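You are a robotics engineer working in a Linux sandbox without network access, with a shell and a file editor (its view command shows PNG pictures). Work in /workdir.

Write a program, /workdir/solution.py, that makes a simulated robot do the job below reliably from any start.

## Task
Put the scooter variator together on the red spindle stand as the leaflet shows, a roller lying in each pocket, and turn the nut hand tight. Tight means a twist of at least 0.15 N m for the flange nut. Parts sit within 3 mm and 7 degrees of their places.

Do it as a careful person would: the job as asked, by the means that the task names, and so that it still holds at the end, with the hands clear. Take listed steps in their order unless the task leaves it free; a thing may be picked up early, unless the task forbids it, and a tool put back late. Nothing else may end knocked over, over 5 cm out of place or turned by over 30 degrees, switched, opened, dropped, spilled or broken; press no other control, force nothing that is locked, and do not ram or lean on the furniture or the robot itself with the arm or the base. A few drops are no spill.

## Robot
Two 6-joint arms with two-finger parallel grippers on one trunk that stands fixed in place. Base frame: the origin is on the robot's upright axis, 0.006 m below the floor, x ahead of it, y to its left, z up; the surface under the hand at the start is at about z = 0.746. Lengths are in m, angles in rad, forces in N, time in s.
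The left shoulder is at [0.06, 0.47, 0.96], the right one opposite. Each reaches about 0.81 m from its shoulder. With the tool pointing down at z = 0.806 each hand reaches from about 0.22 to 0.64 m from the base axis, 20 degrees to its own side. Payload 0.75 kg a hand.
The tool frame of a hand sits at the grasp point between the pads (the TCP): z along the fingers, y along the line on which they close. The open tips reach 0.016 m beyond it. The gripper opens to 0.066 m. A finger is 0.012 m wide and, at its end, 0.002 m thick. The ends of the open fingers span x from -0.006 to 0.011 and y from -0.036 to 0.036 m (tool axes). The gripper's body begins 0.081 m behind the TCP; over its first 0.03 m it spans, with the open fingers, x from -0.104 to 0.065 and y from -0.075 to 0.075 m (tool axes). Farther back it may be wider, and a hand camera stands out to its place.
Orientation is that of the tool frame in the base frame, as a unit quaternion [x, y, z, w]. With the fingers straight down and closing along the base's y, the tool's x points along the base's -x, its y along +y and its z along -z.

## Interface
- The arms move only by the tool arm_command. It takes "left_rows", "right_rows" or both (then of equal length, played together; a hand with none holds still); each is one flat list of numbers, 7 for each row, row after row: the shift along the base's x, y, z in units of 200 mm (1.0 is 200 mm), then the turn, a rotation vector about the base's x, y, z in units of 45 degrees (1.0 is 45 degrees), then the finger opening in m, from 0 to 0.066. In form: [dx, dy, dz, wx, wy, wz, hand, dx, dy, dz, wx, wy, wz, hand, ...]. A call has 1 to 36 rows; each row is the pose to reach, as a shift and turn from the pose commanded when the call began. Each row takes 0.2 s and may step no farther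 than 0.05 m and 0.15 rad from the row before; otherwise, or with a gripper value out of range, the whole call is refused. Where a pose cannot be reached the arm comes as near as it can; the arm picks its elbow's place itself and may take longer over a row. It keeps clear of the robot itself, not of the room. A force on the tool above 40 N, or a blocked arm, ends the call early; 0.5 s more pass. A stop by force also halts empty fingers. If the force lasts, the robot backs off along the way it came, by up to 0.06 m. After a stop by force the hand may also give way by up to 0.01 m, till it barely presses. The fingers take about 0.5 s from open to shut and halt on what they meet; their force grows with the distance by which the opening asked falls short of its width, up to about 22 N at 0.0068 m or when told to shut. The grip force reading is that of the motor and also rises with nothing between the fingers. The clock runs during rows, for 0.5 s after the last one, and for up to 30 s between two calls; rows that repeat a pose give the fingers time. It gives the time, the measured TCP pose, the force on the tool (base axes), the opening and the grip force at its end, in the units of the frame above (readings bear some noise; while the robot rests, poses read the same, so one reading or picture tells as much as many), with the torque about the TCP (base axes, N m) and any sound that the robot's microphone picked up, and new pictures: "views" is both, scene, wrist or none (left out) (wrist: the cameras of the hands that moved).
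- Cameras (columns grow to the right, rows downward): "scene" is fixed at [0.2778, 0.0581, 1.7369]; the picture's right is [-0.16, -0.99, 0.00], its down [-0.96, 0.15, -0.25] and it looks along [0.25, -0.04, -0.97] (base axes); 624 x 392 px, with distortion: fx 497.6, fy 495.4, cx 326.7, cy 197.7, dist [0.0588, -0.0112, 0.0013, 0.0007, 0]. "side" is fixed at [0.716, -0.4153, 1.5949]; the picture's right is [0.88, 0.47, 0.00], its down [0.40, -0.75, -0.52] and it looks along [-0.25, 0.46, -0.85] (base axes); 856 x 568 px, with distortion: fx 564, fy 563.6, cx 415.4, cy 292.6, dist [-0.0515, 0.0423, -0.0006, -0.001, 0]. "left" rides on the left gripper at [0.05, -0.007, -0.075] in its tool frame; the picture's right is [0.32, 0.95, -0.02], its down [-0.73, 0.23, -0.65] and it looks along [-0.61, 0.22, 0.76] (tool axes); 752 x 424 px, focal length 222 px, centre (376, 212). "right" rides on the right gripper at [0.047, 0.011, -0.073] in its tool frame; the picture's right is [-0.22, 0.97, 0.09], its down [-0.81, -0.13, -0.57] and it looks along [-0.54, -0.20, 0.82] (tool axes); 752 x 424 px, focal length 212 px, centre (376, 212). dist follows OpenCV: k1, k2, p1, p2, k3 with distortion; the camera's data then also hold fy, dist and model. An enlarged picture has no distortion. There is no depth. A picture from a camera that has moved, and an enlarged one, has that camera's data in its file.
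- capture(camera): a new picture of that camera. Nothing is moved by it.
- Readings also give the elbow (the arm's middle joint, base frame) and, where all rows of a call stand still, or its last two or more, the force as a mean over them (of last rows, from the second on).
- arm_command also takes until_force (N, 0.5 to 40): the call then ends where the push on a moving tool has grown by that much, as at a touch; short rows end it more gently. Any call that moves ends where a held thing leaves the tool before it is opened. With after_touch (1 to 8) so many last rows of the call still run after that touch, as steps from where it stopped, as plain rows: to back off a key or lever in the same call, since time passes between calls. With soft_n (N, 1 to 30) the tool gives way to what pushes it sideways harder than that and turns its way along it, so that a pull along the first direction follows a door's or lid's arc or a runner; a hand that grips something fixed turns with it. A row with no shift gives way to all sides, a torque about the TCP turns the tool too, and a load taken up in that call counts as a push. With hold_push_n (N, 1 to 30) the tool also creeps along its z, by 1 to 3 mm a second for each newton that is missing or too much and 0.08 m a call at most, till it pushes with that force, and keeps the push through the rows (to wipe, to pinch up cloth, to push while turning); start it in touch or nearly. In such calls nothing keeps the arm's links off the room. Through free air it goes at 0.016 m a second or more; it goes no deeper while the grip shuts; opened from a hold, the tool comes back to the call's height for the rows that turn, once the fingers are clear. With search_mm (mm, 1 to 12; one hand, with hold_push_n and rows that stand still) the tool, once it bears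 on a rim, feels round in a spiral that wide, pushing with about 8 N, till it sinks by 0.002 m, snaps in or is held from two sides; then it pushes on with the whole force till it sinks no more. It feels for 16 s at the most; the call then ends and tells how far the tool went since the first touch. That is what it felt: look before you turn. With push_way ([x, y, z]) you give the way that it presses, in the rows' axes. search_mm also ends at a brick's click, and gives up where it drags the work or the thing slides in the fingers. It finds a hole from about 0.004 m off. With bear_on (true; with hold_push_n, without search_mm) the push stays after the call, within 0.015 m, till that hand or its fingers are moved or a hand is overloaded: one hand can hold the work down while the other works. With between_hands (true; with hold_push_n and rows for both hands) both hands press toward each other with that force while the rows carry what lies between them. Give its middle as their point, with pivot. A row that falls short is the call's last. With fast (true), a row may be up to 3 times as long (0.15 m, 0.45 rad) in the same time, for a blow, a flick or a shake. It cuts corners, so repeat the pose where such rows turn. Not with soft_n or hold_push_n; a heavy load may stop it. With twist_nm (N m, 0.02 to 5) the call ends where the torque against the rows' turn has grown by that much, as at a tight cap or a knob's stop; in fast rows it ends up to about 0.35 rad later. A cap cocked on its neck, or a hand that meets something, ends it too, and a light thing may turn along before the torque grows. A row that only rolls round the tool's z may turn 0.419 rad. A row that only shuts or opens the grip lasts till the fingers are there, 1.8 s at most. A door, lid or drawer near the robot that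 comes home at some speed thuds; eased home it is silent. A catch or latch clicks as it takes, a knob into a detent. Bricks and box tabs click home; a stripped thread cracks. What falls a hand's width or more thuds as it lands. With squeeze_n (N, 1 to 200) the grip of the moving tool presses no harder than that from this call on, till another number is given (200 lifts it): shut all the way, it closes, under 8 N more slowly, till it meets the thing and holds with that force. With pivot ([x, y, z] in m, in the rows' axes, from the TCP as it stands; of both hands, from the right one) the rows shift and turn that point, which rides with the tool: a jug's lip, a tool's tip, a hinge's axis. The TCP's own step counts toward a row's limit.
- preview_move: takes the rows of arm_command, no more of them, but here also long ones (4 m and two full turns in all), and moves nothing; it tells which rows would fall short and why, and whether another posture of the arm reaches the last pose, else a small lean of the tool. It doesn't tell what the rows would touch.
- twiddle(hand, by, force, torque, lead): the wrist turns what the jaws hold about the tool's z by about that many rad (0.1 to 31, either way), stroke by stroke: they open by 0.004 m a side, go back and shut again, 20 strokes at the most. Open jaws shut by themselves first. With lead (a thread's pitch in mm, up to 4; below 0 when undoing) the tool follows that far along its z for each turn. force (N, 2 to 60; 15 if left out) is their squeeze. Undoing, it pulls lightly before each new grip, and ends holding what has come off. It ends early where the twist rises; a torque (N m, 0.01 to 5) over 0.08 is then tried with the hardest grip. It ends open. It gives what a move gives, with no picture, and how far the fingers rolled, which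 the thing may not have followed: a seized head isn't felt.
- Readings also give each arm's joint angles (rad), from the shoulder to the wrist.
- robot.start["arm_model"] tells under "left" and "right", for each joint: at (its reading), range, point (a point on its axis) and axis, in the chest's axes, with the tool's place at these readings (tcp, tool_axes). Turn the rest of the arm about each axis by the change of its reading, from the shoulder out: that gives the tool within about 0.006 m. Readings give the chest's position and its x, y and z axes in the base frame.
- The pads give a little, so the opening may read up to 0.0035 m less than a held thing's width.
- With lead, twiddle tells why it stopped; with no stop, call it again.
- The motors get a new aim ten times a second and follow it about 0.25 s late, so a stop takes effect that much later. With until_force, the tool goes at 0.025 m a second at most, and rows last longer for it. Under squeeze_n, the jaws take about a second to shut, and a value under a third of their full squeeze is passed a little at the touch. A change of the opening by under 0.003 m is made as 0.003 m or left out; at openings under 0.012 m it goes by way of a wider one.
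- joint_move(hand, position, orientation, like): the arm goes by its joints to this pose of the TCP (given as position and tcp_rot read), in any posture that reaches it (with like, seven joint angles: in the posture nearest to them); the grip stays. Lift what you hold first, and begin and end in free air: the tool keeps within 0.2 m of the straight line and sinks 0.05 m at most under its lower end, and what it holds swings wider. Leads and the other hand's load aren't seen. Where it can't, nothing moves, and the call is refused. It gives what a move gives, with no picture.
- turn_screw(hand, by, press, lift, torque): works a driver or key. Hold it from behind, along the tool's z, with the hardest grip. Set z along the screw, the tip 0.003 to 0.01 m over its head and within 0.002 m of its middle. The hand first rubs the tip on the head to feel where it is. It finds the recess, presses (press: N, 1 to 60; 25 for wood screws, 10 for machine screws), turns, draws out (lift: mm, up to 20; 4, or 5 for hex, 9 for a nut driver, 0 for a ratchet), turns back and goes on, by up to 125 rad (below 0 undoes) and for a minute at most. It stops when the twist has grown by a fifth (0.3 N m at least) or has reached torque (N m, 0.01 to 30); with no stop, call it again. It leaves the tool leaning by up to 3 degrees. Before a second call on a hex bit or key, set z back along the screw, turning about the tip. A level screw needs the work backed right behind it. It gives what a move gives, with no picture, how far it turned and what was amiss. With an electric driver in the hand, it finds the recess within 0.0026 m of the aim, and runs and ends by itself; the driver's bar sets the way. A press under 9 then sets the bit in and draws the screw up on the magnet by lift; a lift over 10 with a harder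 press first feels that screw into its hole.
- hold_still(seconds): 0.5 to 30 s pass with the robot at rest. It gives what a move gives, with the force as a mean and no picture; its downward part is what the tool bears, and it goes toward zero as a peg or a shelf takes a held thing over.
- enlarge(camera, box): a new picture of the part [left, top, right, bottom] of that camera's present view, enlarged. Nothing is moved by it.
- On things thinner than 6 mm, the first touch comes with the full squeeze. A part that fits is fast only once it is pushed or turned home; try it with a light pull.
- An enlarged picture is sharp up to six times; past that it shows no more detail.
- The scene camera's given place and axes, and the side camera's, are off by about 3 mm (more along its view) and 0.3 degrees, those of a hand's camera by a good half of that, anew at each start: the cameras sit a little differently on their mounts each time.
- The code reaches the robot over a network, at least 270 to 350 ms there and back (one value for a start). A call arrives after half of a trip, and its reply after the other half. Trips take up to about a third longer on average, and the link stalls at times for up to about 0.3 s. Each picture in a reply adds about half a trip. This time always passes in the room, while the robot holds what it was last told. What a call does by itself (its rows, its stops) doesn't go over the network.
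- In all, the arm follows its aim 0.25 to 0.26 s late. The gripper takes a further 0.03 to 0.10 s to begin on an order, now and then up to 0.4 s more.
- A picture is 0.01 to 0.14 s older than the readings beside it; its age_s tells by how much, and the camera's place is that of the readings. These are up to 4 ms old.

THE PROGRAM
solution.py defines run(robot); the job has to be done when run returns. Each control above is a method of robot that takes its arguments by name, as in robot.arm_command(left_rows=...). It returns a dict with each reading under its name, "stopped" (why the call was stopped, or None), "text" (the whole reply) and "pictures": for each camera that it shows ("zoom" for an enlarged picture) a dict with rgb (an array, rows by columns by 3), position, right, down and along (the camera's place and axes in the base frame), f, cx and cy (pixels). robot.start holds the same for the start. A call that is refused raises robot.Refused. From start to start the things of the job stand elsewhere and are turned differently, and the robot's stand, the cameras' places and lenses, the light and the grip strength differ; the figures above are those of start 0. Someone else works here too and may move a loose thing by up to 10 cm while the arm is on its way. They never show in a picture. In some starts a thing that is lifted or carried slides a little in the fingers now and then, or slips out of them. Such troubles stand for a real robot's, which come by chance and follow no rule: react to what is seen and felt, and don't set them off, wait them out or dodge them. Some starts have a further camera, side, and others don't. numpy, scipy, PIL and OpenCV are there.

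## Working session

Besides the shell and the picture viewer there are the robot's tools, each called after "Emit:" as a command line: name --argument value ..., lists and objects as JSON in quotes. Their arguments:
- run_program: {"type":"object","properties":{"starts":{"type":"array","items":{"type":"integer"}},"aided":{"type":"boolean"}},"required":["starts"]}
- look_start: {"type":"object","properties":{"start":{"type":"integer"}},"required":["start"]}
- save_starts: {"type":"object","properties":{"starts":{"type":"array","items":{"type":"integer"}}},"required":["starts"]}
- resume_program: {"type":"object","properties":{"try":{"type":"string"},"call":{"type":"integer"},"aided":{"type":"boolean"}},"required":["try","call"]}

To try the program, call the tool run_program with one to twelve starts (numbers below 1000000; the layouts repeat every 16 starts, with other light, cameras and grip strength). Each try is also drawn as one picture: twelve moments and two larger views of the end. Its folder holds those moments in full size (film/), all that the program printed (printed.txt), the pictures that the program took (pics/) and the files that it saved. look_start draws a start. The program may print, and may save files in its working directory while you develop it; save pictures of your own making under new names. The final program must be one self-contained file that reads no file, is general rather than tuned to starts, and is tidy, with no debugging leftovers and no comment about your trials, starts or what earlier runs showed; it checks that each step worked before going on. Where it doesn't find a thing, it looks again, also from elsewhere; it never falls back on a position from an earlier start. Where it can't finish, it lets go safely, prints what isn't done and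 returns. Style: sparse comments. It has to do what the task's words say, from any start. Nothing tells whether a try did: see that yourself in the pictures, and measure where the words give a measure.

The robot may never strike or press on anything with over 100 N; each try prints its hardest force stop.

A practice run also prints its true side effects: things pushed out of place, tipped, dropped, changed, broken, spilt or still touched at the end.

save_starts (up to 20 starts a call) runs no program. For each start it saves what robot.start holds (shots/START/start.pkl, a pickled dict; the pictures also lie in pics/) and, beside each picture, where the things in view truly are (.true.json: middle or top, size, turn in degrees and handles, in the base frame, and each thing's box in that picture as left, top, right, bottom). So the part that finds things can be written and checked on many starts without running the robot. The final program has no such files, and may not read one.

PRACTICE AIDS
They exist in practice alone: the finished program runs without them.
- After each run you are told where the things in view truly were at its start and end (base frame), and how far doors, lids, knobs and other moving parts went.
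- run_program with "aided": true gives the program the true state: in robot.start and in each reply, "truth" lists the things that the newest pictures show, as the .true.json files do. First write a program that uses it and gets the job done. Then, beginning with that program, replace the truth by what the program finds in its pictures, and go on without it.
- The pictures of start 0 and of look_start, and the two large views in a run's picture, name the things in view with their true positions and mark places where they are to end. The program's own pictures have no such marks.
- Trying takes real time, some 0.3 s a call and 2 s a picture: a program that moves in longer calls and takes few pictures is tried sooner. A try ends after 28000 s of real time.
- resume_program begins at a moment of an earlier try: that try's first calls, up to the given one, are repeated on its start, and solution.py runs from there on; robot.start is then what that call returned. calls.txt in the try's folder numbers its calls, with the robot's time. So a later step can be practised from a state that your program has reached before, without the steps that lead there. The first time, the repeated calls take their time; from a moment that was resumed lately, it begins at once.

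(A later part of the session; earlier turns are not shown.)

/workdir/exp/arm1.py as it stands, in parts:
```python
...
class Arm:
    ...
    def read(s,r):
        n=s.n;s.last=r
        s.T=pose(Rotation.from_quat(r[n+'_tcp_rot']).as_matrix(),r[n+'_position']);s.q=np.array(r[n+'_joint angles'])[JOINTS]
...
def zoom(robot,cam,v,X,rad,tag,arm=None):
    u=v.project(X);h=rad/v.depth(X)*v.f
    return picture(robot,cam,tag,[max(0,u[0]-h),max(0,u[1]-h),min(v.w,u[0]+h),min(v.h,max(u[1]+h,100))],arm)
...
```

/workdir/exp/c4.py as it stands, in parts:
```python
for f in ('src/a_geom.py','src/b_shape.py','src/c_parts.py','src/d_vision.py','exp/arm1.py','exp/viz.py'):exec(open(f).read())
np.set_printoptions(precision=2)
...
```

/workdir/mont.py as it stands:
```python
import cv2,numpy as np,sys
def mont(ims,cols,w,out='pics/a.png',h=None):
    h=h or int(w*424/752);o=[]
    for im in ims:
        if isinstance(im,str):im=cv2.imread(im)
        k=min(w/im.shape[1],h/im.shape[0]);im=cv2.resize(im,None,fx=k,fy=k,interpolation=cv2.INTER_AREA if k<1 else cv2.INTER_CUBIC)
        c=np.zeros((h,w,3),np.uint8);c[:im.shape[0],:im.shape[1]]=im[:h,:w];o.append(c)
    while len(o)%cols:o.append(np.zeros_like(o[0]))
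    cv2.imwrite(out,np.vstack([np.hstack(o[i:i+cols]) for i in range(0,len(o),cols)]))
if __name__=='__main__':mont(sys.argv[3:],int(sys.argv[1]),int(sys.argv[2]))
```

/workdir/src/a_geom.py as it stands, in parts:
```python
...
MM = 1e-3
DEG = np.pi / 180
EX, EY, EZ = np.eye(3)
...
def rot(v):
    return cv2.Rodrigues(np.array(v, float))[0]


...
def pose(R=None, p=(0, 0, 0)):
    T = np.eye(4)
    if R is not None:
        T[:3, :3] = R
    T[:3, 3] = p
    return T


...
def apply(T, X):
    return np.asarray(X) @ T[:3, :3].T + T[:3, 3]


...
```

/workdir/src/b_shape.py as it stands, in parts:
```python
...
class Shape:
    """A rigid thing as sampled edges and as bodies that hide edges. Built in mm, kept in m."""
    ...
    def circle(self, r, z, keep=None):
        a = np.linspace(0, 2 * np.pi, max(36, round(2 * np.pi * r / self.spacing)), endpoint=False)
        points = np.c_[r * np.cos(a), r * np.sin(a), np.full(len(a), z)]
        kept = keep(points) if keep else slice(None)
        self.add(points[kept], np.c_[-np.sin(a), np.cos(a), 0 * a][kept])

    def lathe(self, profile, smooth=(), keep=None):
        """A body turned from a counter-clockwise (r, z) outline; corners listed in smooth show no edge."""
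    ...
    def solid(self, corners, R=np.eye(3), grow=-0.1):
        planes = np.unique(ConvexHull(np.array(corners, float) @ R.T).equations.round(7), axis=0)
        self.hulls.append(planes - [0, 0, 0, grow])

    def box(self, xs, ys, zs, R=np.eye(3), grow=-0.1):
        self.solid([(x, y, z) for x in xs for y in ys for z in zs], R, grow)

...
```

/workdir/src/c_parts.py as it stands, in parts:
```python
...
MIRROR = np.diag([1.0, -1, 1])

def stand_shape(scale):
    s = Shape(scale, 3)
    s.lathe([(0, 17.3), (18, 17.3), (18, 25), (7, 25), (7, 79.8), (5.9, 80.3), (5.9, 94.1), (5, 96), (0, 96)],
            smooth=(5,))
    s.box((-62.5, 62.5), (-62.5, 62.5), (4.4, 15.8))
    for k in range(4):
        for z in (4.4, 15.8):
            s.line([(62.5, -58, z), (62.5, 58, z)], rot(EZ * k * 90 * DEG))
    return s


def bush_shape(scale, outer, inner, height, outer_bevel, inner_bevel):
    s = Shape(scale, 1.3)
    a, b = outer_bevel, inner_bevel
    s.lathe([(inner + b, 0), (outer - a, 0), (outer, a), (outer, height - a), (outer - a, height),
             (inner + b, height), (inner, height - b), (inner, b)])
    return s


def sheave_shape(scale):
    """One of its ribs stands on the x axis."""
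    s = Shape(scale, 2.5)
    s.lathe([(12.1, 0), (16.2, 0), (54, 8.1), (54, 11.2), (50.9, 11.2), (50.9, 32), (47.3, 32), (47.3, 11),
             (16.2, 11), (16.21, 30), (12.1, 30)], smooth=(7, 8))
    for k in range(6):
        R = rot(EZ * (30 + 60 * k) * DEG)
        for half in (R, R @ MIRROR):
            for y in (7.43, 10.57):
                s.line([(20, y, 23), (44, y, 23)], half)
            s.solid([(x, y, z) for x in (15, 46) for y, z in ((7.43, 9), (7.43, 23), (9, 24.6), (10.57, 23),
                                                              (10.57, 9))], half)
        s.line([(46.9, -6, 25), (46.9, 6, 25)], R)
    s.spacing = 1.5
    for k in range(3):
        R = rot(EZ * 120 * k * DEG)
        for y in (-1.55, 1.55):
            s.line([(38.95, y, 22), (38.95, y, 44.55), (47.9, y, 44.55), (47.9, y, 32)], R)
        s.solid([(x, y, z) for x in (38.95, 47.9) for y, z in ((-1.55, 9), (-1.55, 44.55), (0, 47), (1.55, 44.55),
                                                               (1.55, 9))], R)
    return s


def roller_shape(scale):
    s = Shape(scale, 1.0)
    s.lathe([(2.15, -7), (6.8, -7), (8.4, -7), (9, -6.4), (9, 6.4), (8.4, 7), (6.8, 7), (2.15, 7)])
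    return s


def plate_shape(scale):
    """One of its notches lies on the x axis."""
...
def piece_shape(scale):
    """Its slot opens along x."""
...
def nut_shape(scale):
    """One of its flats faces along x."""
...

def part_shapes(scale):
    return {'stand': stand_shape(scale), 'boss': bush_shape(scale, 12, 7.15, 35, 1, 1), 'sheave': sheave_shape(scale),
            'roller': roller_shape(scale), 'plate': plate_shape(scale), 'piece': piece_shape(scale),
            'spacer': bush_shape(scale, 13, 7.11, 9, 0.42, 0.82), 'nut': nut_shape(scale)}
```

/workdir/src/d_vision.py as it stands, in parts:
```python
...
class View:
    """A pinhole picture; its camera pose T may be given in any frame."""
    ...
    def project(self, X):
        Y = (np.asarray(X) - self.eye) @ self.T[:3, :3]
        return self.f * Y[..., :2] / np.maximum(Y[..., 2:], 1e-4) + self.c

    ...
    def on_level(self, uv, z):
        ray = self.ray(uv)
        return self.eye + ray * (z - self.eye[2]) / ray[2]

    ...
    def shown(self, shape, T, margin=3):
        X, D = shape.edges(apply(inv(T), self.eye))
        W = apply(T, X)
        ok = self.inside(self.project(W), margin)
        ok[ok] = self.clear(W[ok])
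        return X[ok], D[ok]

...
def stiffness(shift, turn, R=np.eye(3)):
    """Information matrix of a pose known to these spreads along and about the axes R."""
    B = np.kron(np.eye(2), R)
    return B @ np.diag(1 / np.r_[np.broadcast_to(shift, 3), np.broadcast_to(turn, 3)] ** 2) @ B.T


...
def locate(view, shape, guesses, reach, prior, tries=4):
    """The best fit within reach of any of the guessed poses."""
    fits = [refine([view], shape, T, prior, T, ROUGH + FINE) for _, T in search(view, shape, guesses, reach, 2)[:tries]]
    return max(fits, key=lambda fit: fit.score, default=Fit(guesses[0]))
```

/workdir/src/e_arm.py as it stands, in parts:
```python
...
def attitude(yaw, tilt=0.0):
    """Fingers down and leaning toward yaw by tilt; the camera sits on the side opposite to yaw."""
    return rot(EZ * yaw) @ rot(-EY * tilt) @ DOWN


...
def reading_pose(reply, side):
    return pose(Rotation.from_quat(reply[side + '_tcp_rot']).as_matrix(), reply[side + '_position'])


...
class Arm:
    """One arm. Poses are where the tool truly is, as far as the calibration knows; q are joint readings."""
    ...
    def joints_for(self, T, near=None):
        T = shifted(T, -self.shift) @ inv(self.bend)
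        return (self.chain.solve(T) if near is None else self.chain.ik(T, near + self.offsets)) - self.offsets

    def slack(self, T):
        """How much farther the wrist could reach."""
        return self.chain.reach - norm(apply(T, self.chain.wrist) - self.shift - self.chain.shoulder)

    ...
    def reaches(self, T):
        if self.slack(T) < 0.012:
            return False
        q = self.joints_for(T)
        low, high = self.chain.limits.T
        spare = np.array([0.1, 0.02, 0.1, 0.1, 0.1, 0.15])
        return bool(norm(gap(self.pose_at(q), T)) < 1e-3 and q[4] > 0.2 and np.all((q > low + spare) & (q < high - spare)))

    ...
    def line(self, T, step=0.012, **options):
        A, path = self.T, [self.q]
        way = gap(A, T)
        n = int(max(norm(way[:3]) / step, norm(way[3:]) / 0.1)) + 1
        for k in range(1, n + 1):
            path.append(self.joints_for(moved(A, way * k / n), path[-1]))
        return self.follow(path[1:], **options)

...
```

View /workdir/pics/a.png

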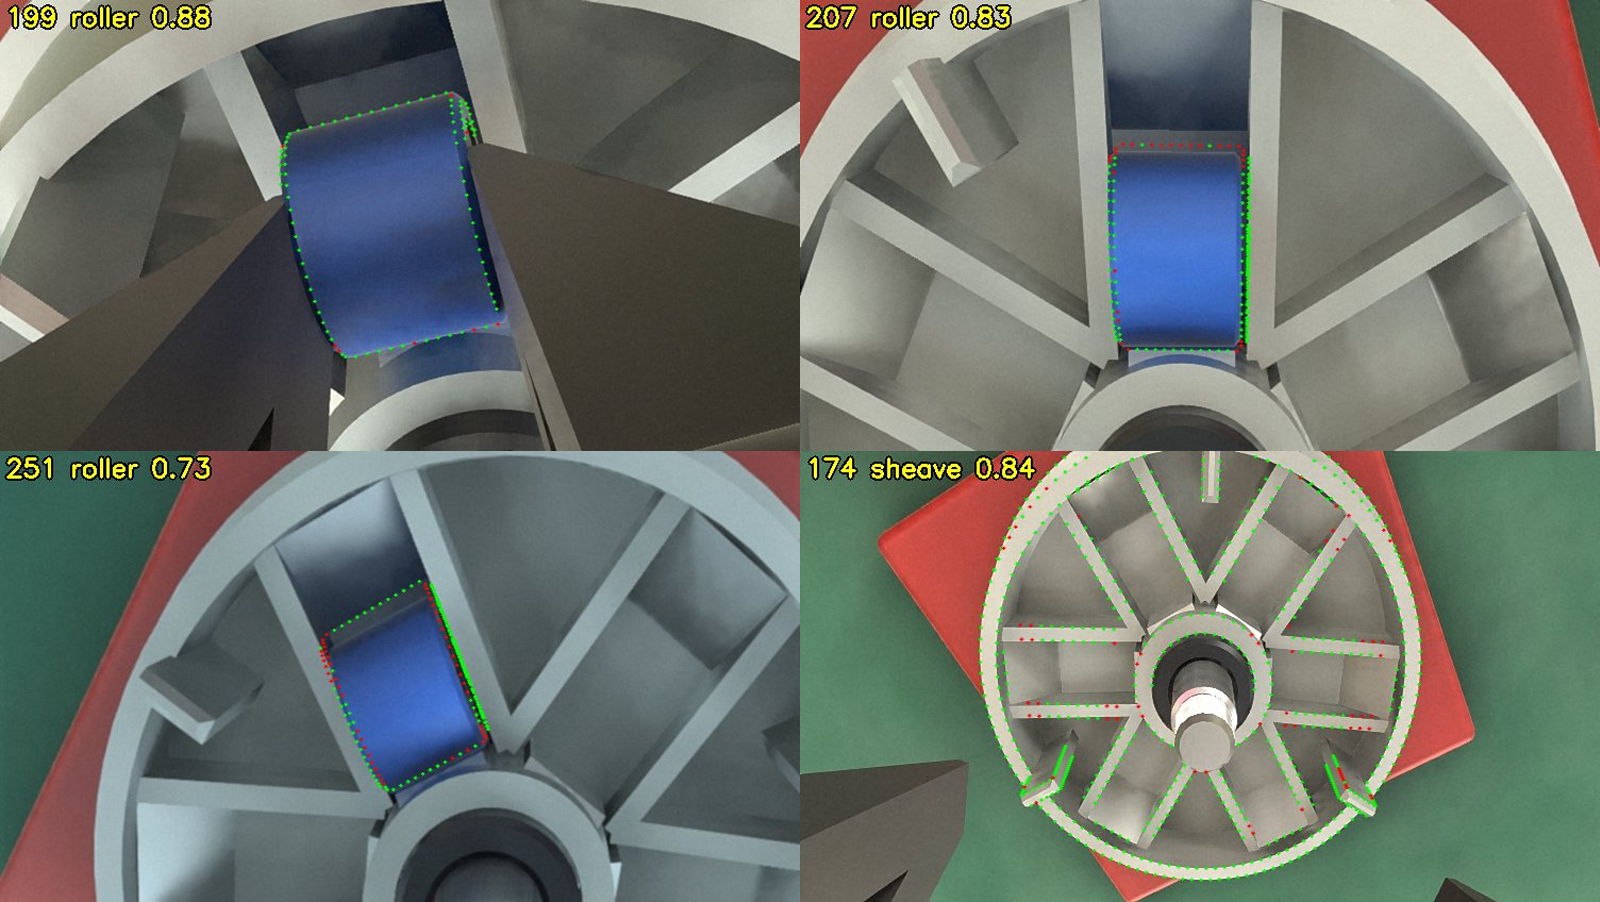

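```bash
cd /workdir && ls runs; ls runs/007_* | head -40; python3 - <<'E'
import pickle,glob,numpy as np
for d in sorted(glob.glob('runs/007_*')):
    L=pickle.load(open(d+'/log.pkl','rb'))
    print(d,type(L),len(L))
import json
for n in sorted(glob.glob('shots/*'),key=lambda s:int(s.split('/')[1])):
    s=pickle.load(open(n+'/start.pkl','rb'));p=s['pictures']['scene']
    print(n,np.round(p['position'],2),np.round(p['along'],2),p['rgb'].shape[:2],round(p['f']),'side' in s['pictures'],[k for k in p if k not in('rgb','position','right','down','along','f','cx','cy')] if n.endswith('/0') else '')
E
```

```text
002_start0
004_start0
005_start12
005_start8
006_start12
007_start1
007_start12
007_start19
007_start8
008_start1
008_start3
008_start8
009_start3
010_start3
011_start3
011_start8
012_start0
012_start1
012_start3
013_start0
013_start1
runs/007_start1:
calls.txt
film
film.png
log.pkl
pics
printed.txt
solution.py

runs/007_start12:
calls.txt
film
film.png
log.pkl
pics
printed.txt
solution.py

runs/007_start19:
calls.txt
film
film.png
log.pkl
pics
printed.txt
solution.py

runs/007_start8:
calls.txt
film
film.png
log.pkl
pics
printed.txt
solution.py
runs/007_start1 <class 'tuple'> 2
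runs/007_start12 <class 'tuple'> 2
runs/007_start19 <class 'tuple'> 2
runs/007_start8 <class 'tuple'> 2
shots/0 [0.28 0.06 1.74] [ 0.25 -0.04 -0.97] (392, 624) 498 True ['fy', 'dist', 'model', 'age_s']
shots/1 [0.27 0.16 1.76] [ 0.2  -0.13 -0.97] (392, 624) 466 True 
shots/2 [0.68 0.04 1.77] [-0.25 -0.04 -0.97] (392, 624) 484 True 
shots/3 [0.77 0.12 1.73] [-0.33 -0.04 -0.94] (392, 624) 492 True 
shots/4 [0.26 0.06 1.77] [ 0.25 -0.08 -0.97] (392, 624) 501 True 
shots/5 [0.34 0.14 1.78] [ 0.18 -0.12 -0.98] (392, 624) 477 True 
shots/6 [ 0.21 -0.06  1.74] [ 0.32 -0.03 -0.95] (392, 624) 483 True 
shots/7 [ 0.84 -0.38  1.51] [-0.42  0.52 -0.74] (392, 624) 441 True 
shots/8 [0.74 0.04 1.71] [-0.36  0.04 -0.93] (392, 624) 524 True 
shots/9 [0.29 0.21 1.76] [ 0.27 -0.15 -0.95] (392, 624) 529 True 
shots/10 [ 0.49 -0.    1.79] [-0.05  0.05 -1.  ] (392, 624) 453 True 
shots/11 [0.27 0.02 1.77] [ 0.17  0.01 -0.99] (392, 624) 478 True 
shots/12 [0.63 0.   1.75] [-0.18  0.05 -0.98] (392, 624) 506 True 
shots/13 [ 0.03 -0.39  1.58] [ 0.46  0.39 -0.8 ] (392, 624) 448 True 
shots/14 [0.17 0.07 1.75] [ 0.28  0.04 -0.96] (392, 624) 519 True 
shots/15 [0.2  0.27 1.74] [ 0.28 -0.14 -0.95] (392, 624) 499 True 
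shots/16 [ 0.17 -0.57  1.43] [ 0.43  0.63 -0.65] (392, 624) 458 True 
shots/18 [ 0.35 -0.64  1.46] [ 0.17  0.72 -0.67] (392, 624) 435 True 
shots/20 [0.3  0.05 1.78] [ 0.2  -0.06 -0.98] (392, 624) 489 True 
shots/32 [0.19 0.06 1.71] [ 0.34 -0.06 -0.94] (392, 624) 533 True 
shots/36 [0.18 0.04 1.74] [ 0.32 -0.06 -0.95] (392, 624) 540 True 
shots/52 [ 0.07 -0.41  1.56] [ 0.5   0.44 -0.75] (392, 624) 460 True 
shots/100 [0.28 0.03 1.77] [ 0.21 -0.05 -0.98] (392, 624) 505 True 
shots/1000 [0.72 0.07 1.72] [-0.34 -0.02 -0.94] (392, 624) 504 True 
shots/1001 [ 0.23 -0.56  1.44] [ 0.3   0.69 -0.66] (392, 624) 429 True 
shots/1002 [ 0.29 -0.67  1.36] [ 0.2   0.78 -0.59] (392, 624) 447 True 
shots/1003 [ 0.05 -1.09  1.19] [ 0.36  0.89 -0.26] (392, 624) 524 True 
shots/54321 [0.75 0.04 1.73] [-0.36 -0.01 -0.93] (392, 624) 499 True 
shots/99999 [0.26 0.19 1.76] [ 0.25 -0.04 -0.97] (392, 624) 545 True 
shots/777777 [0.32 0.08 1.78] [ 0.15 -0.04 -0.99] (392, 624) 524 True 
```

```bash
cd /workdir && export OMP_NUM_THREADS=1 OPENBLAS_NUM_THREADS=1 && cat > exp/off.py <<'E'
import glob,pickle,sys,json,os
exec(''.join(open(f).read() for f in sorted(glob.glob('/workdir/src/*.py'))))
np.set_printoptions(precision=2,suppress=True,linewidth=200)
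def trace(*a):pass
class Fake:
    def __init__(s,n):s.start=pickle.load(open('/workdir/shots/%d/start.pkl'%n,'rb'))
E
python3 - <<'E'
exec(open('exp/off.py').read())
a=Arm(Fake(0),'left');print(a.chain.limits,a.chain.wrist,a.chain.reach,a.chain.shoulder)
for p in([.3,.25,.95],[.36,.25,.95],[.42,.25,.95],[.42,.25,.9],[.5,.25,.95]):
  for t in(0,-15,-30):
    T=pose(attitude(0,t*DEG),p);print(p,t,a.reaches(T),a.joints_for(T),round(a.slack(T),3))
for n in (0,1,2,3,4,5,6,7,8,1000,1001,1002,1003):
  s=Fake(n)
  print(n,[(Arm(s,x).mount[:3,3]*1e3,Arm(s,x).mount[:3,2],round(s.start['pictures'][x]['f'])) for x in('left','right')])
E
python3 mont.py 2 900 shots/0/pics/*left.png shots/0/pics/*right.png shots/4/pics/*left.png shots/14/pics/*right.png
```

```text
[[-3.05  3.05]
 [-1.82  1.22]
 [ 0.03  3.11]
 [-3.05  3.05]
 [-1.83  2.2 ]
 [-3.05  3.05]] [-0.   0.  -0.2] 0.6058955115693793 [0.06 0.47 0.96]
[0.3, 0.25, 0.95] 0 True [ 0.74 -0.04  2.    0.    1.19  0.74] 0.229
[0.3, 0.25, 0.95] -15 True [0.65 0.09 1.86 0.16 1.41 0.6 ] 0.197
[0.3, 0.25, 0.95] -30 True [0.57 0.23 1.73 0.28 1.63 0.53] 0.17
[0.36, 0.25, 0.95] 0 True [0.63 0.1  1.82 0.   1.22 0.63] 0.188
[0.36, 0.25, 0.95] -15 True [0.56 0.24 1.65 0.14 1.48 0.53] 0.153
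[0.36, 0.25, 0.95] -30 True [0.5  0.4  1.48 0.25 1.73 0.48] 0.121
[0.42, 0.25, 0.95] 0 True [0.55 0.26 1.6  0.   1.28 0.55] 0.143
[0.42, 0.25, 0.95] -15 True [0.49 0.41 1.39 0.12 1.57 0.48] 0.105
[0.42, 0.25, 0.95] -30 True [0.45 0.58 1.17 0.23 1.86 0.46] 0.071
[0.42, 0.25, 0.9] 0 True [0.55 0.32 1.69 0.   1.13 0.55] 0.162
[0.42, 0.25, 0.9] -15 True [0.49 0.46 1.48 0.12 1.43 0.46] 0.121
[0.42, 0.25, 0.9] -30 True [0.45 0.63 1.26 0.22 1.73 0.43] 0.084
[0.5, 0.25, 0.95] 0 True [0.46 0.5  1.23 0.   1.42 0.46] 0.079
[0.5, 0.25, 0.95] -15 True [0.42 0.7  0.9  0.11 1.78 0.43] 0.037
[0.5, 0.25, 0.95] -30 False [0.39 1.06 0.29 0.25 2.27 0.5 ] 0.001
0 [(array([ 47.65,  -7.74, -74.77]), array([-0.61,  0.22,  0.76]), 222), (array([ 47.02,  10.19, -73.32]), array([-0.54, -0.2 ,  0.81]), 212)]
1 [(array([ 48.09, -14.34, -74.87]), array([-0.53,  0.19,  0.83]), 244), (array([ 44.51,  11.88, -69.97]), array([-0.62, -0.14,  0.77]), 216)]
2 [(array([ 46.97, -20.08, -68.85]), array([-0.64,  0.11,  0.76]), 226), (array([ 54.12,   9.  , -70.85]), array([-0.53, -0.14,  0.84]), 214)]
3 [(array([ 53.47, -19.76, -74.56]), array([-0.6 ,  0.15,  0.79]), 256), (array([ 51.54,  12.76, -74.47]), array([-0.62, -0.22,  0.75]), 251)]
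4 [(array([ 47.11, -12.55, -73.21]), array([-0.57,  0.19,  0.8 ]), 229), (array([ 44.84,   8.53, -71.07]), array([-0.58, -0.09,  0.81]), 252)]
5 [(array([ 48.15, -20.41, -73.47]), array([-0.62,  0.19,  0.76]), 242), (array([ 50.65,  16.38, -72.06]), array([-0.64, -0.16,  0.75]), 238)]
6 [(array([ 47.37, -19.65, -73.92]), array([-0.57,  0.22,  0.79]), 220), (array([ 47.37,  10.87, -70.31]), array([-0.56, -0.17,  0.81]), 228)]
7 [(array([ 46.17, -15.4 , -69.5 ]), array([-0.53,  0.2 ,  0.82]), 208), (array([ 51.05,  18.39, -71.48]), array([-0.59, -0.17,  0.79]), 237)]
8 [(array([ 50.05, -19.68, -72.78]), array([-0.51,  0.15,  0.85]), 226), (array([ 52.11,   8.72, -70.51]), array([-0.6 , -0.17,  0.78]), 246)]
1000 [(array([ 45.86, -17.84, -74.54]), array([-0.62,  0.17,  0.76]), 206), (array([ 46.4 ,  12.62, -70.19]), array([-0.54, -0.1 ,  0.84]), 251)]
1001 [(array([ 47.92,  -8.51, -73.43]), array([-0.64,  0.17,  0.75]), 260), (array([ 51.65,   7.18, -69.08]), array([-0.64, -0.12,  0.76]), 214)]
1002 [(array([ 42.62, -17.2 , -68.82]), array([-0.55,  0.1 ,  0.83]), 243), (array([ 50.89,   6.68, -71.96]), array([-0.58, -0.15,  0.8 ]), 247)]
1003 [(array([ 51.07, -13.23, -72.56]), array([-0.53,  0.09,  0.84]), 247), (array([ 52.44,  10.45, -69.96]), array([-0.54, -0.18,  0.82]), 241)]
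```

View /workdir/pics/a.png

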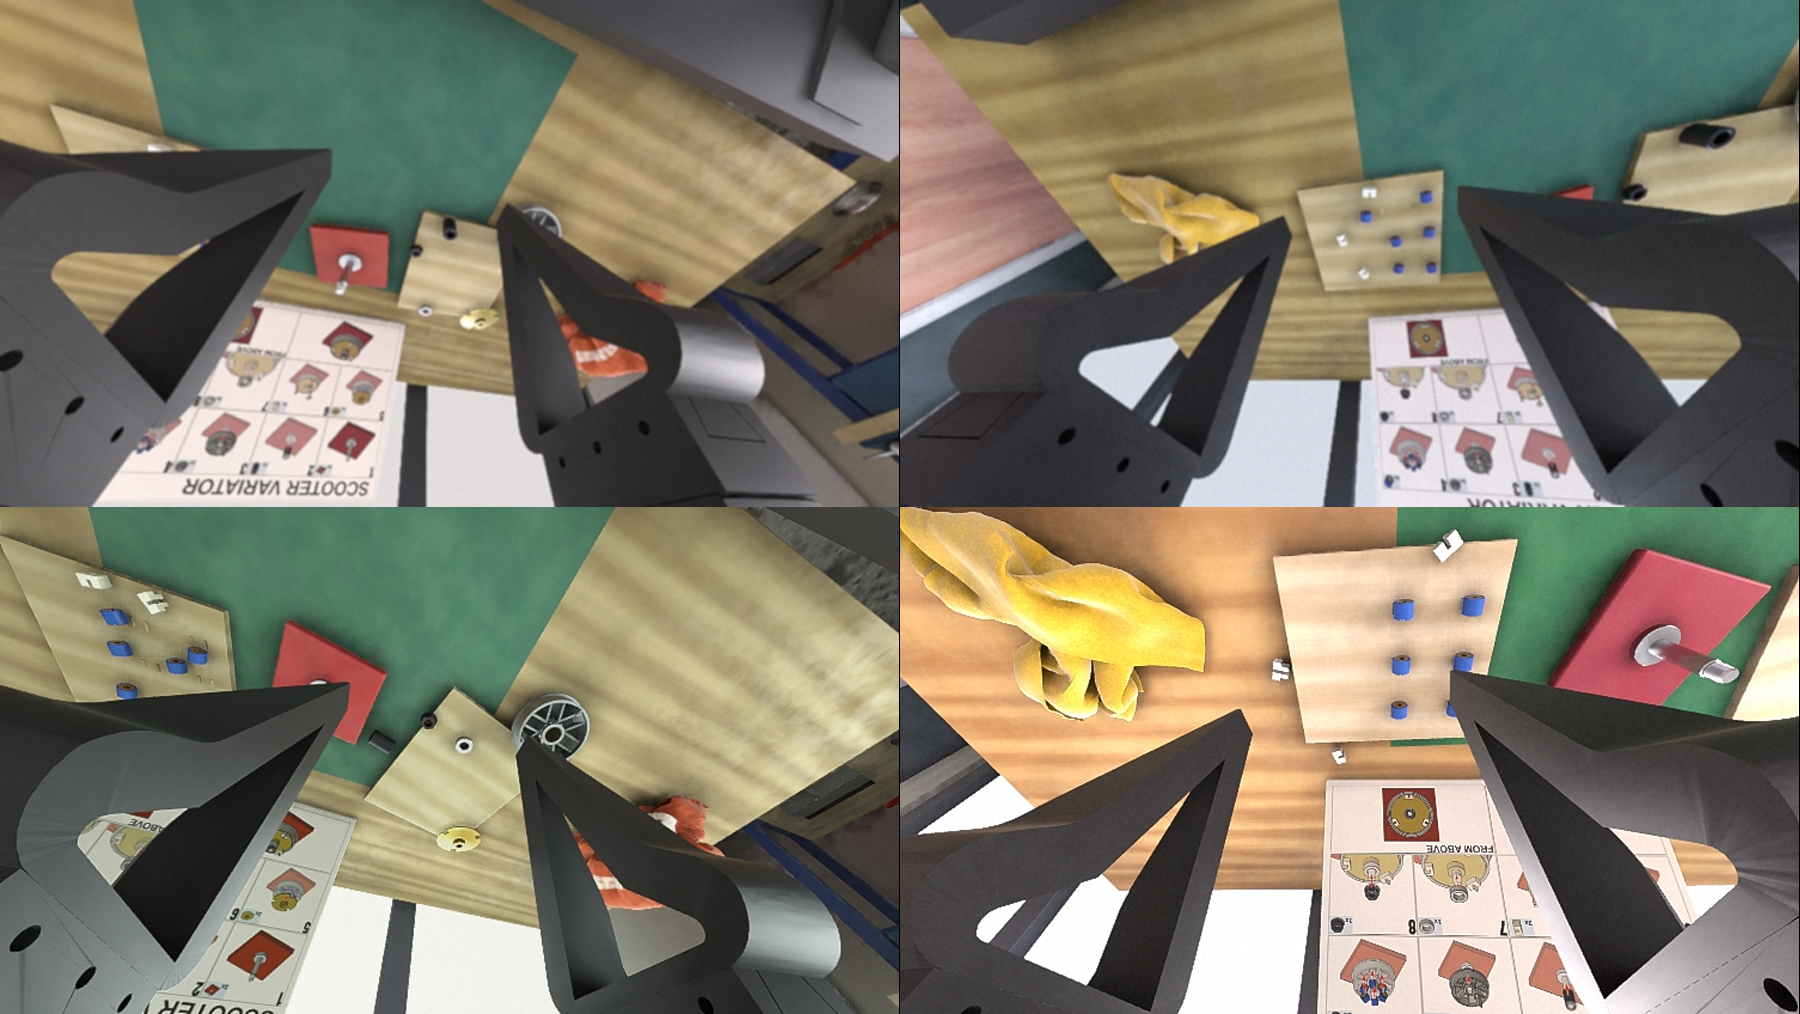

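```bash
cd /workdir && head -c 900 shots/0/pics/*scene.true.json; echo; python3 - <<'E'
import json,glob,numpy as np,collections
D=collections.defaultdict(list)
for n in range(16):
    seen={}
    for f in glob.glob('shots/%d/pics/*.true.json'%n):
        j=json.load(open(f))
        for t in (j if isinstance(j,list) else j['things']):
            if 'centre' in t:seen[(t['name'],tuple(t['centre']))]=t
    for (k,c),t in seen.items():
        D[k].append((round(1e3*np.hypot(c[0]-.06,abs(c[1])-.47)),n,round(t.get('tilt',0))))
for k in D:print(k,sorted(D[k])[::-1][:9])
E
```

```text
{"time_s": 0.0, "things": [{"name": "spindle stand", "centre": [0.554, -0.003, 0.791], "size": [0.119, 0.119, 0.092], "yaw": 8.0, "tilt": 0, "foot_top_z": [0.746, 0.837], "box": [300, 149, 372, 217]}, {"name": "drive boss", "centre": [0.444, 0.138, 0.773], "size": [0.023, 0.023, 0.033], "yaw": -46.0, "tilt": 0, "foot_top_z": [0.756, 0.789], "box": [267, 239, 280, 253]}, {"name": "sliding sheave", "centre": [0.422, 0.268, 0.776], "size": [0.103, 0.103, 0.045], "yaw": 57.0, "tilt": 19, "foot_top_z": [0.731, 0.82], "box": [180, 239, 235, 293]}, {"name": "blue roller", "centre": [0.458, -0.163, 0.764], "size": [0.017, 0.017, 0.013], "yaw": 92.0, "tilt": 90, "foot_top_z": [0.754, 0.774], "box": [417, 212, 427, 220]}, {"name": "blue roller", "centre": [0.472, -0.254, 0.764], "size": [0.017, 0.017, 0.013], "yaw": -107.0, "tilt": 90, "foot_top_z": [0.754, 0.774], "box": [460, 198, 470, 207]}, {"
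spindle stand [(680, 0, 0), (659, 10, 0), (647, 12, 0), (647, 5, 0), (635, 9, 0), (632, 6, 0), (629, 1, 0), (618, 2, 0), (612, 8, 0)]
drive boss [(730, 6, 0), (668, 9, 0), (650, 14, 0), (628, 4, 90), (624, 3, 0), (608, 13, 0), (603, 10, 0), (602, 5, 0), (599, 1, 0)]
sliding sheave [(498, 6, 0), (477, 12, 0), (464, 9, 0), (454, 13, 0), (426, 4, 8), (423, 8, 0), (420, 5, 12), (418, 2, 0), (415, 0, 19)]
blue roller [(659, 15, 90), (656, 7, 90), (634, 15, 90), (628, 9, 90), (626, 3, 90), (620, 7, 90), (615, 15, 90), (611, 2, 90), (608, 0, 90)]
ramp plate [(705, 6, 4), (687, 4, 6), (642, 5, 0), (635, 12, 3), (631, 9, 0), (629, 0, 10), (607, 10, 7), (605, 2, 0), (593, 3, 12)]
slide piece [(684, 15, 90), (621, 15, 0), (615, 6, 0), (581, 5, 0), (574, 12, 0), (565, 14, 0), (563, 3, 0), (562, 1, 0), (552, 9, 0)]
spacer [(670, 0, 0), (645, 2, 34), (640, 5, 0), (595, 6, 0), (578, 10, 0), (548, 13, 0), (539, 8, 0), (531, 14, 0), (531, 4, 0)]
flange nut [(680, 6, 0), (673, 13, 0), (652, 10, 0), (635, 11, 0), (623, 2, 0), (594, 12, 0), (592, 15, 0), (581, 0, 0), (574, 14, 0)]
roller board [(585, 15, 0), (568, 7, 0), (544, 9, 0), (520, 10, 0), (518, 2, 0), (512, 0, 0), (511, 14, 0), (491, 5, 0), (489, 8, 0)]
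sheave board [(590, 4, 0), (546, 12, 0), (545, 13, 0), (510, 3, 0)]
```

```bash
cd /workdir && ls runs/013_start1/film | head -20; python3 - <<'E'
import cv2,glob
from mont import mont
f=sorted(glob.glob('runs/013_start1/film/*'))
print(cv2.imread(f[0]).shape)
a=cv2.imread(glob.glob('shots/1003/pics/*scene.png')[0]);print(a.shape)
mont([f[1],f[3],a,glob.glob('shots/1002/pics/*scene.png')[0]],2,900)
E
```

```text
00_0s.png
01_27s.png
02_57s.png
03_83s.png
04_112s.png
05_153s.png
06_203s.png
07_254s.png
08_316s.png
09_393s.png
10_521s.png
11_612s.png
(400, 640, 3)
(392, 624, 3)
```

View /workdir/pics/a.png

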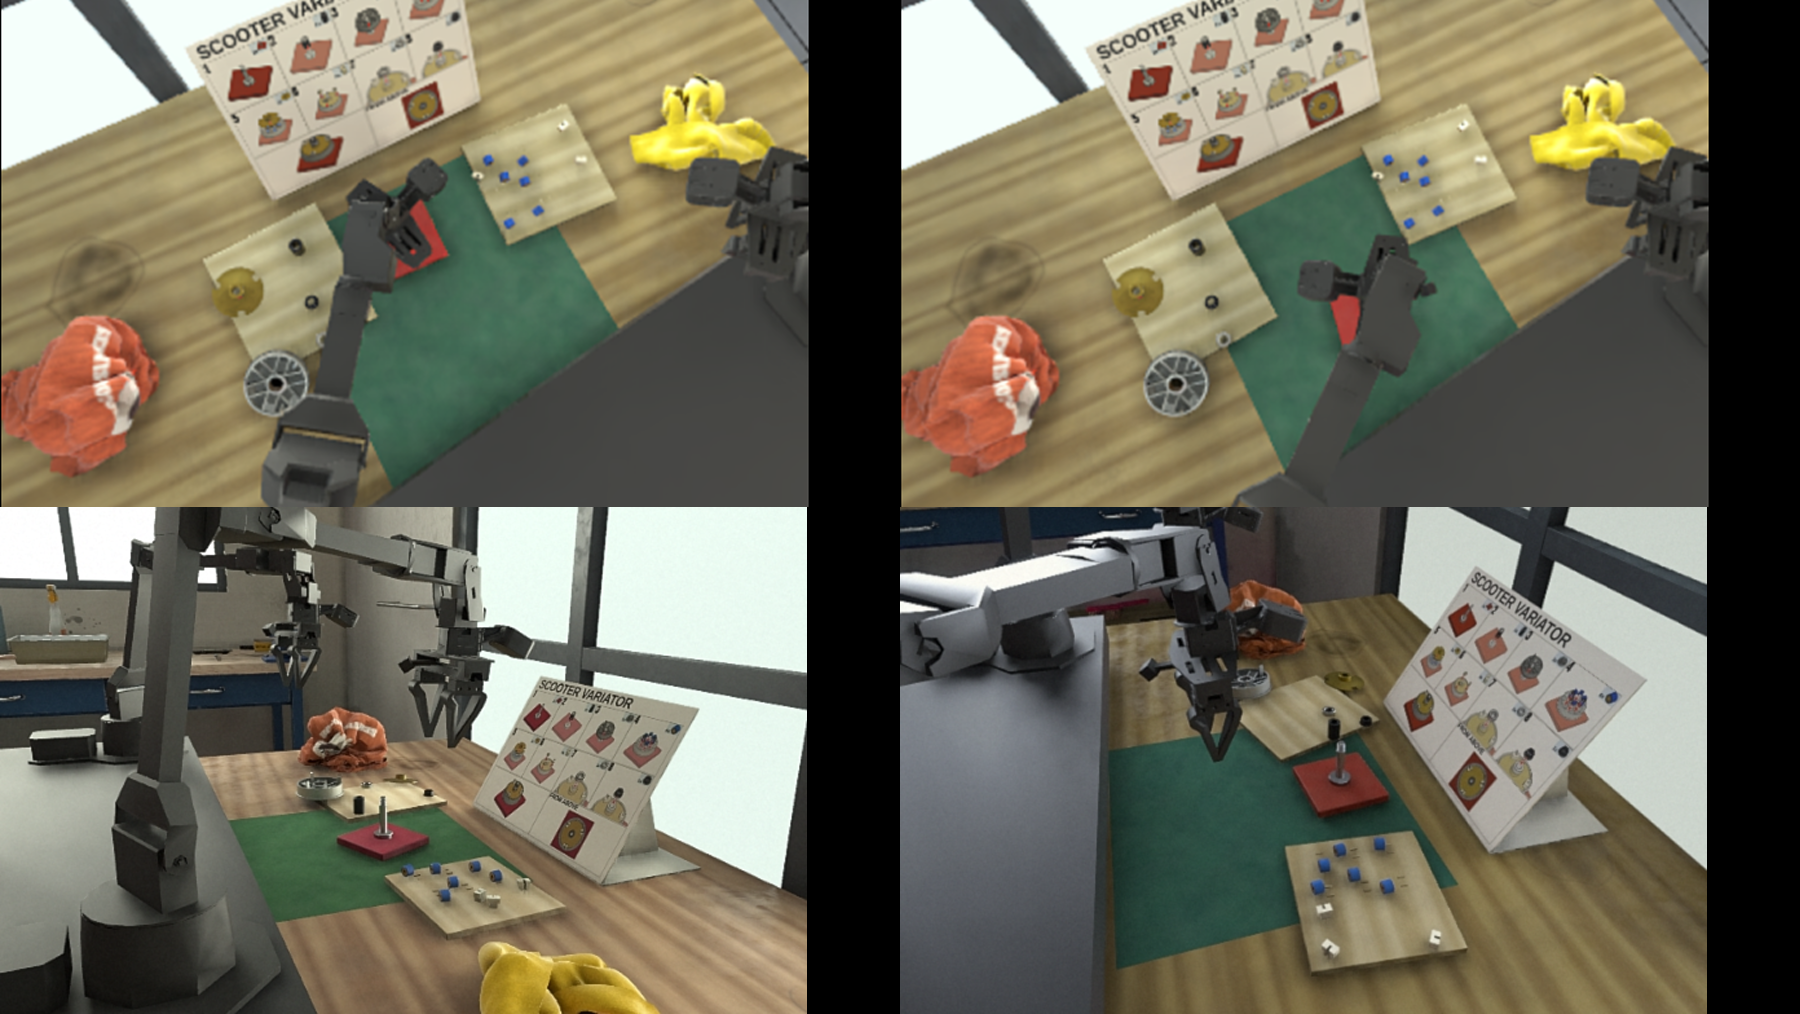

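```bash
cd /workdir && export OMP_NUM_THREADS=1 && python3 - <<'E'
exec(open('exp/off.py').read())
s=Fake(1003).start;p=s['pictures']['scene'];v=View(p);T=reading_pose(s,'right')
K=7
c=v.project(apply(T,[-.01,0,-.09]));x0,y0=(c-[75,75]).astype(int)
im=cv2.resize(p['rgb'][y0:y0+150,x0:x0+150,::-1],None,fx=K,fy=K,interpolation=cv2.INTER_CUBIC)
im=(255*(im/255.)**.6).astype(np.uint8)
P=lambda X:tuple(((v.project(apply(T,np.array(X)*MM))-[x0,y0]+.5)*K).astype(int).tolist())
for x in range(-120,81,20):
    cv2.line(im,P((x,0,20)),P((x,0,-200)),(0,255,255),1);cv2.putText(im,str(x),P((x+5,0,30)),0,.5,(0,0,255),2)
for z in range(-200,21,20):
    cv2.line(im,P((-120,0,z)),P((80,0,z)),(0,255,255),1);cv2.putText(im,str(z),P((100,0,z)),0,.5,(0,0,255),2)
cv2.imwrite('pics/a.png',im)
E
```

```text
(no output)
```

View /workdir/pics/a.png

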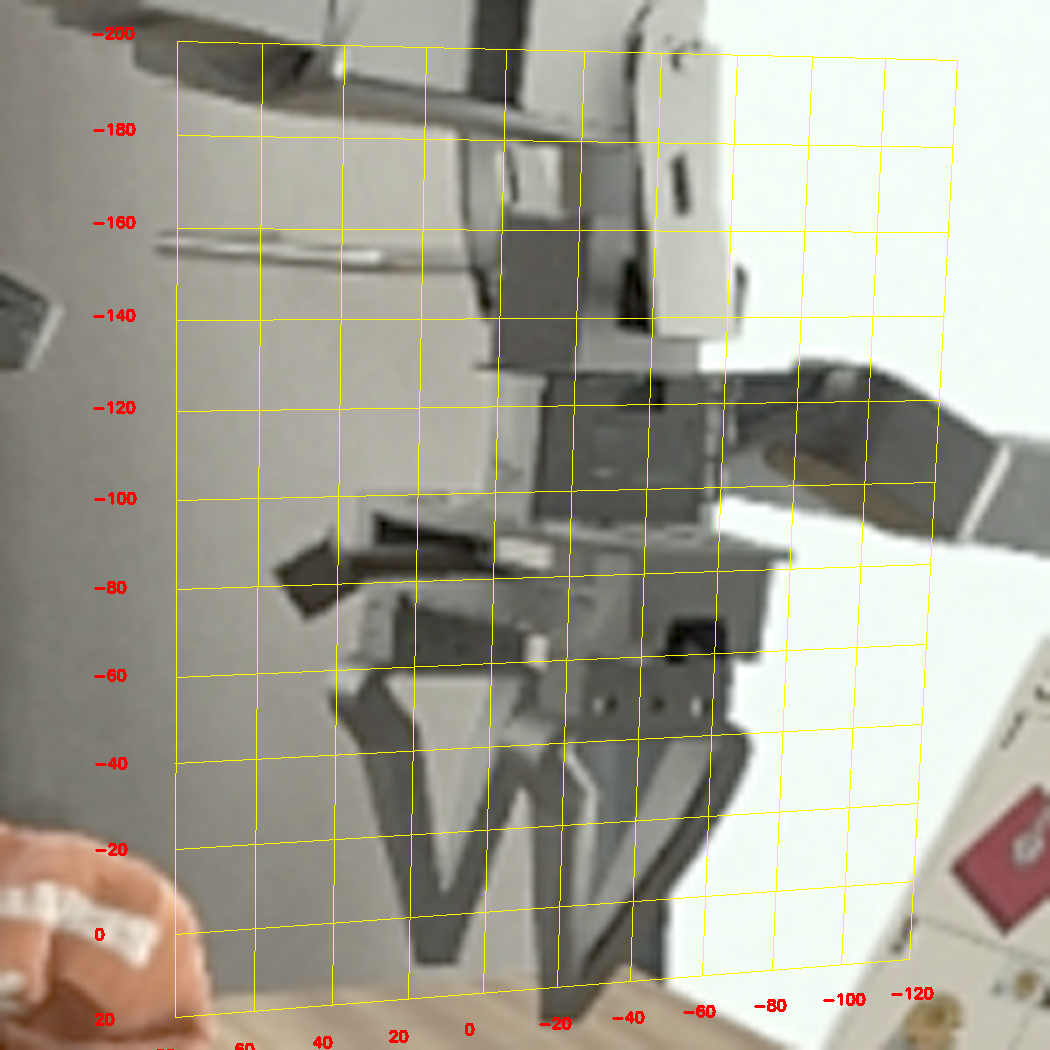

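```bash
cd /workdir && python3 - <<'E'
import re
def sub(f,a,b,n=1):
    s=open(f).read();assert a in s,(f,a);open(f,'w').write(s.replace(a,b) if n==0 else s.replace(a,b,n))
f='src/c_parts.py'
s=open(f).read()
a=s.index('def stand_shape');b=s.index('def bush_shape')
s=s[:a]+'''def spindle_shape(scale):
    s = Shape(scale, 3)
    s.lathe([(0, 17.3), (18, 17.3), (18, 25), (7, 25), (7, 79.8), (5.9, 80.3), (5.9, 94.1), (5, 96), (0, 96)],
            smooth=(5,))
    return s


def stand_shape(scale):
    s = spindle_shape(scale)
    s.box((-62.5, 62.5), (-62.5, 62.5), (4.4, 15.8))
    for k in range(4):
        for z in (4.4, 15.8):
            s.line([(62.5, -58, z), (62.5, 58, z)], rot(EZ * k * 90 * DEG))
    return s


'''+s[b:]
a=s.index('def sheave_shape');b=s.index('def roller_shape')
s=s[:a]+'''def sheave_shape(scale):
    """One of its ribs stands on the x axis."""
    s = Shape(scale, 2.5)
    s.lathe([(12.1, 0), (16.2, 0), (54, 10.1), (54, 13.2), (50.9, 13.2), (50.9, 34), (47.3, 34), (47.3, 13),
             (16.2, 13), (16.21, 32), (12.1, 32)], smooth=(7, 8))
    for k in range(6):
        R = rot(EZ * (30 + 60 * k) * DEG)
        for half in (R, R @ MIRROR):
            for y in (7.43, 10.57):
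                s.line([(20, y, 25), (44, y, 25)], half)
            s.box((15, 46), (7.43, 10.57), (11, 25), half)
        s.line([(46.9, -6, 27), (46.9, 6, 27)], R)
    s.spacing = 1.5
    for k in range(3):
        R = rot(EZ * 120 * k * DEG)
        for y in (-1.55, 1.55):
            s.line([(38.95, y, 24), (38.95, y, 46.55), (47.9, y, 46.55), (47.9, y, 34)], R)
        s.solid([(x, y, z) for x in (38.95, 47.9)
                 for y, z in ((-1.55, 11), (-1.55, 46.55), (0, 49), (1.55, 46.55), (1.55, 11))], R)
    return s


'''+s[b:]
a=s.index('def part_shapes')
s=s[:a]+'''def part_shapes(scale):
    return {'stand': stand_shape(scale), 'spindle': spindle_shape(scale),
            'boss': bush_shape(scale, 12, 7.15, 35, 1, 1), 'sheave': sheave_shape(scale),
            'roller': roller_shape(scale), 'plate': plate_shape(scale), 'piece': piece_shape(scale),
            'spacer': bush_shape(scale, 13, 7.11, 9, 0.42, 0.82), 'nut': nut_shape(scale)}
'''
open(f,'w').write(s)
E
grep -h -A12 -i "at its end\|truly" runs/013_start1/printed.txt | head -30; python3 - <<'E'
import json,glob
sc=json.load(open('/workdir/exp/scales.json'));print(sc)
for n in (1,2,6,8,9,12,13):
    j=json.load(open(glob.glob('/workdir/shots/%d/pics/*scene.true.json'%n)[0]))
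    print(n,[(t['name'][-6:],t['size'],t['foot_top_z']) for t in j['things'] if t['name'] in('sliding sheave','spindle stand')])
E
```

```text
[0.9536, 0.9579, 0.9697, 0.9579, 0.9367, 0.9579, 0.9301, 0.9608, 0.9914, 0.9914, 0.9665, 0.9367, 0.96, 0.9832, 0.9745, 0.9697]
1 [(' stand', [0.12, 0.12, 0.092], [0.735, 0.827]), ('sheave', [0.103, 0.103, 0.045], [0.723, 0.803])]
2 [(' stand', [0.121, 0.121, 0.093], [0.739, 0.832]), ('sheave', [0.105, 0.105, 0.046], [0.75, 0.795])]
6 [(' stand', [0.116, 0.116, 0.089], [0.746, 0.835]), ('sheave', [0.101, 0.101, 0.044], [0.756, 0.799])]
8 [(' stand', [0.124, 0.124, 0.095], [0.735, 0.83]), ('sheave', [0.107, 0.107, 0.047], [0.744, 0.791])]
9 [(' stand', [0.124, 0.124, 0.095], [0.749, 0.844]), ('sheave', [0.107, 0.107, 0.047], [0.758, 0.805])]
12 [(' stand', [0.12, 0.12, 0.092], [0.731, 0.823]), ('sheave', [0.104, 0.104, 0.045], [0.741, 0.786])]
13 [(' stand', [0.123, 0.123, 0.094], [0.735, 0.83]), ('sheave', [0.106, 0.106, 0.046], [0.745, 0.791])]
```

```bash
cd /workdir && ls runs/013_start1/pics | sed -n 75,90p; export OMP_NUM_THREADS=1; grep -E "^20[67] " runs/013_start1/trace.txt; sed -n 205,209p runs/013_start1/calls.txt | cut -c1-150
```

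```text
216_zoom.json
216_zoom.png
218_zoom.json
218_zoom.png
223_zoom.json
223_zoom.png
228_zoom.json
228_zoom.png
229_zoom.json
229_zoom.png
233_zoom.json
233_zoom.png
240_zoom.json
240_zoom.png
241_zoom.json
241_zoom.png
206   locate group 0.61 1061 [323.5   1.5 735. ] d [-0.3 -1.1  0.1] [-0.5  0.1 -0.4] 0.1s
207   locate roller 0.83 205 [305.9 -15.8 788.4] d [ 2.5 -0.4  6.2] [1.4 1.3 4.5] 0.1s
207 RESULT roller 0.8318 [ 2.5 -0.4  6.2] [1.4 1.3 4.5]
207 ===== roller
207 grasp roller 0.08186 3.508e-15 [ 0.7  0.6  1.7 -0.   0.9 -1. ] 0.0295
205 331.0 s arm_command
206 331.3 s enlarge
207 331.9 s enlarge
208 333.1 s arm_command
209 335.9 s arm_command
```

```bash
cd /workdir && export OMP_NUM_THREADS=1; ls runs/013_start1/pics | grep -E "^2(0|1)" | tr '\n' ' '; cat >> exp/off.py <<'E'
def loadpic(f):
    p=json.load(open(f+'.json'));p['rgb']=cv2.imread(f+'.png')[...,::-1];return p
E
python3 - <<'E'
exec(open('exp/off.py').read())
p=loadpic('runs/013_start1/pics/211_zoom');print({k:v for k,v in p.items() if k!='rgb'})
E
```

```text
205_zoom.json 205_zoom.png 206_zoom.json 206_zoom.png 211_zoom.json 211_zoom.png 216_zoom.json 216_zoom.png 218_zoom.json 218_zoom.png {'position': [0.2991, -0.0356, 0.9564], 'right': [-0.7824, 0.6226, -0.0169], 'down': [0.4856, 0.6266, 0.6095], 'along': [0.39, 0.4687, -0.7926], 'f': 466.7, 'cx': 395.4, 'cy': 432.4, 'age_s': 0.042}
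```

```bash
cd /workdir && export OMP_NUM_THREADS=1; python3 - <<'E'
exec(open('exp/off.py').read())
ref=cv2.imread(glob.glob('runs/013_start1/o0207*')[0]).astype(float)
f=min(glob.glob('runs/013_start1/pics/*zoom.png'),key=lambda f:np.abs(cv2.imread(f)-ref).mean() if cv2.imread(f).shape==ref.shape else 1e9);print(f)
p=loadpic(f[:-4]);v=View(p);sc=.957;S=sheave_shape(sc)
c=v.on_level([376,212],.78)
fit=locate(v,S,[pose(rot(EZ*a*DEG),[c[0]+.018,c[1]+.017,z]) for a in range(0,120,4) for z in(.74,.75,.76,.77,.78)],.02,stiffness(.02,5*DEG),12);print(fit.score,fit.T)
K=3;im=cv2.resize(v.rgb[...,::-1],None,fx=K,fy=K,interpolation=cv2.INTER_CUBIC)
P=lambda X:np.rint((v.project(apply(fit.T,X))+.5)*K-.5).astype(int).tolist()
for u in P(v.shown(S,fit.T)[0]):cv2.circle(im,u,2,(0,255,0),-1)
for k in range(3):
  for z,col in((47,(0,0,255)),(48,(0,255,255)),(49,(255,0,0))):
    for u in P(np.array([(38.95,0,z),(47.9,0,z)])@rot(EZ*k*120*DEG).T*sc*MM):cv2.circle(im,u,2,col,-1)
cv2.imwrite('pics/a.png',im[:800,:1300])
E
```

```text
runs/013_start1/pics/241_zoom.png
0.716106653213501 [[ 0.93 -0.36 -0.01  0.33]
 [ 0.36  0.93  0.05 -0.01]
 [-0.01 -0.05  1.    0.76]
 [ 0.    0.    0.    1.  ]]
```

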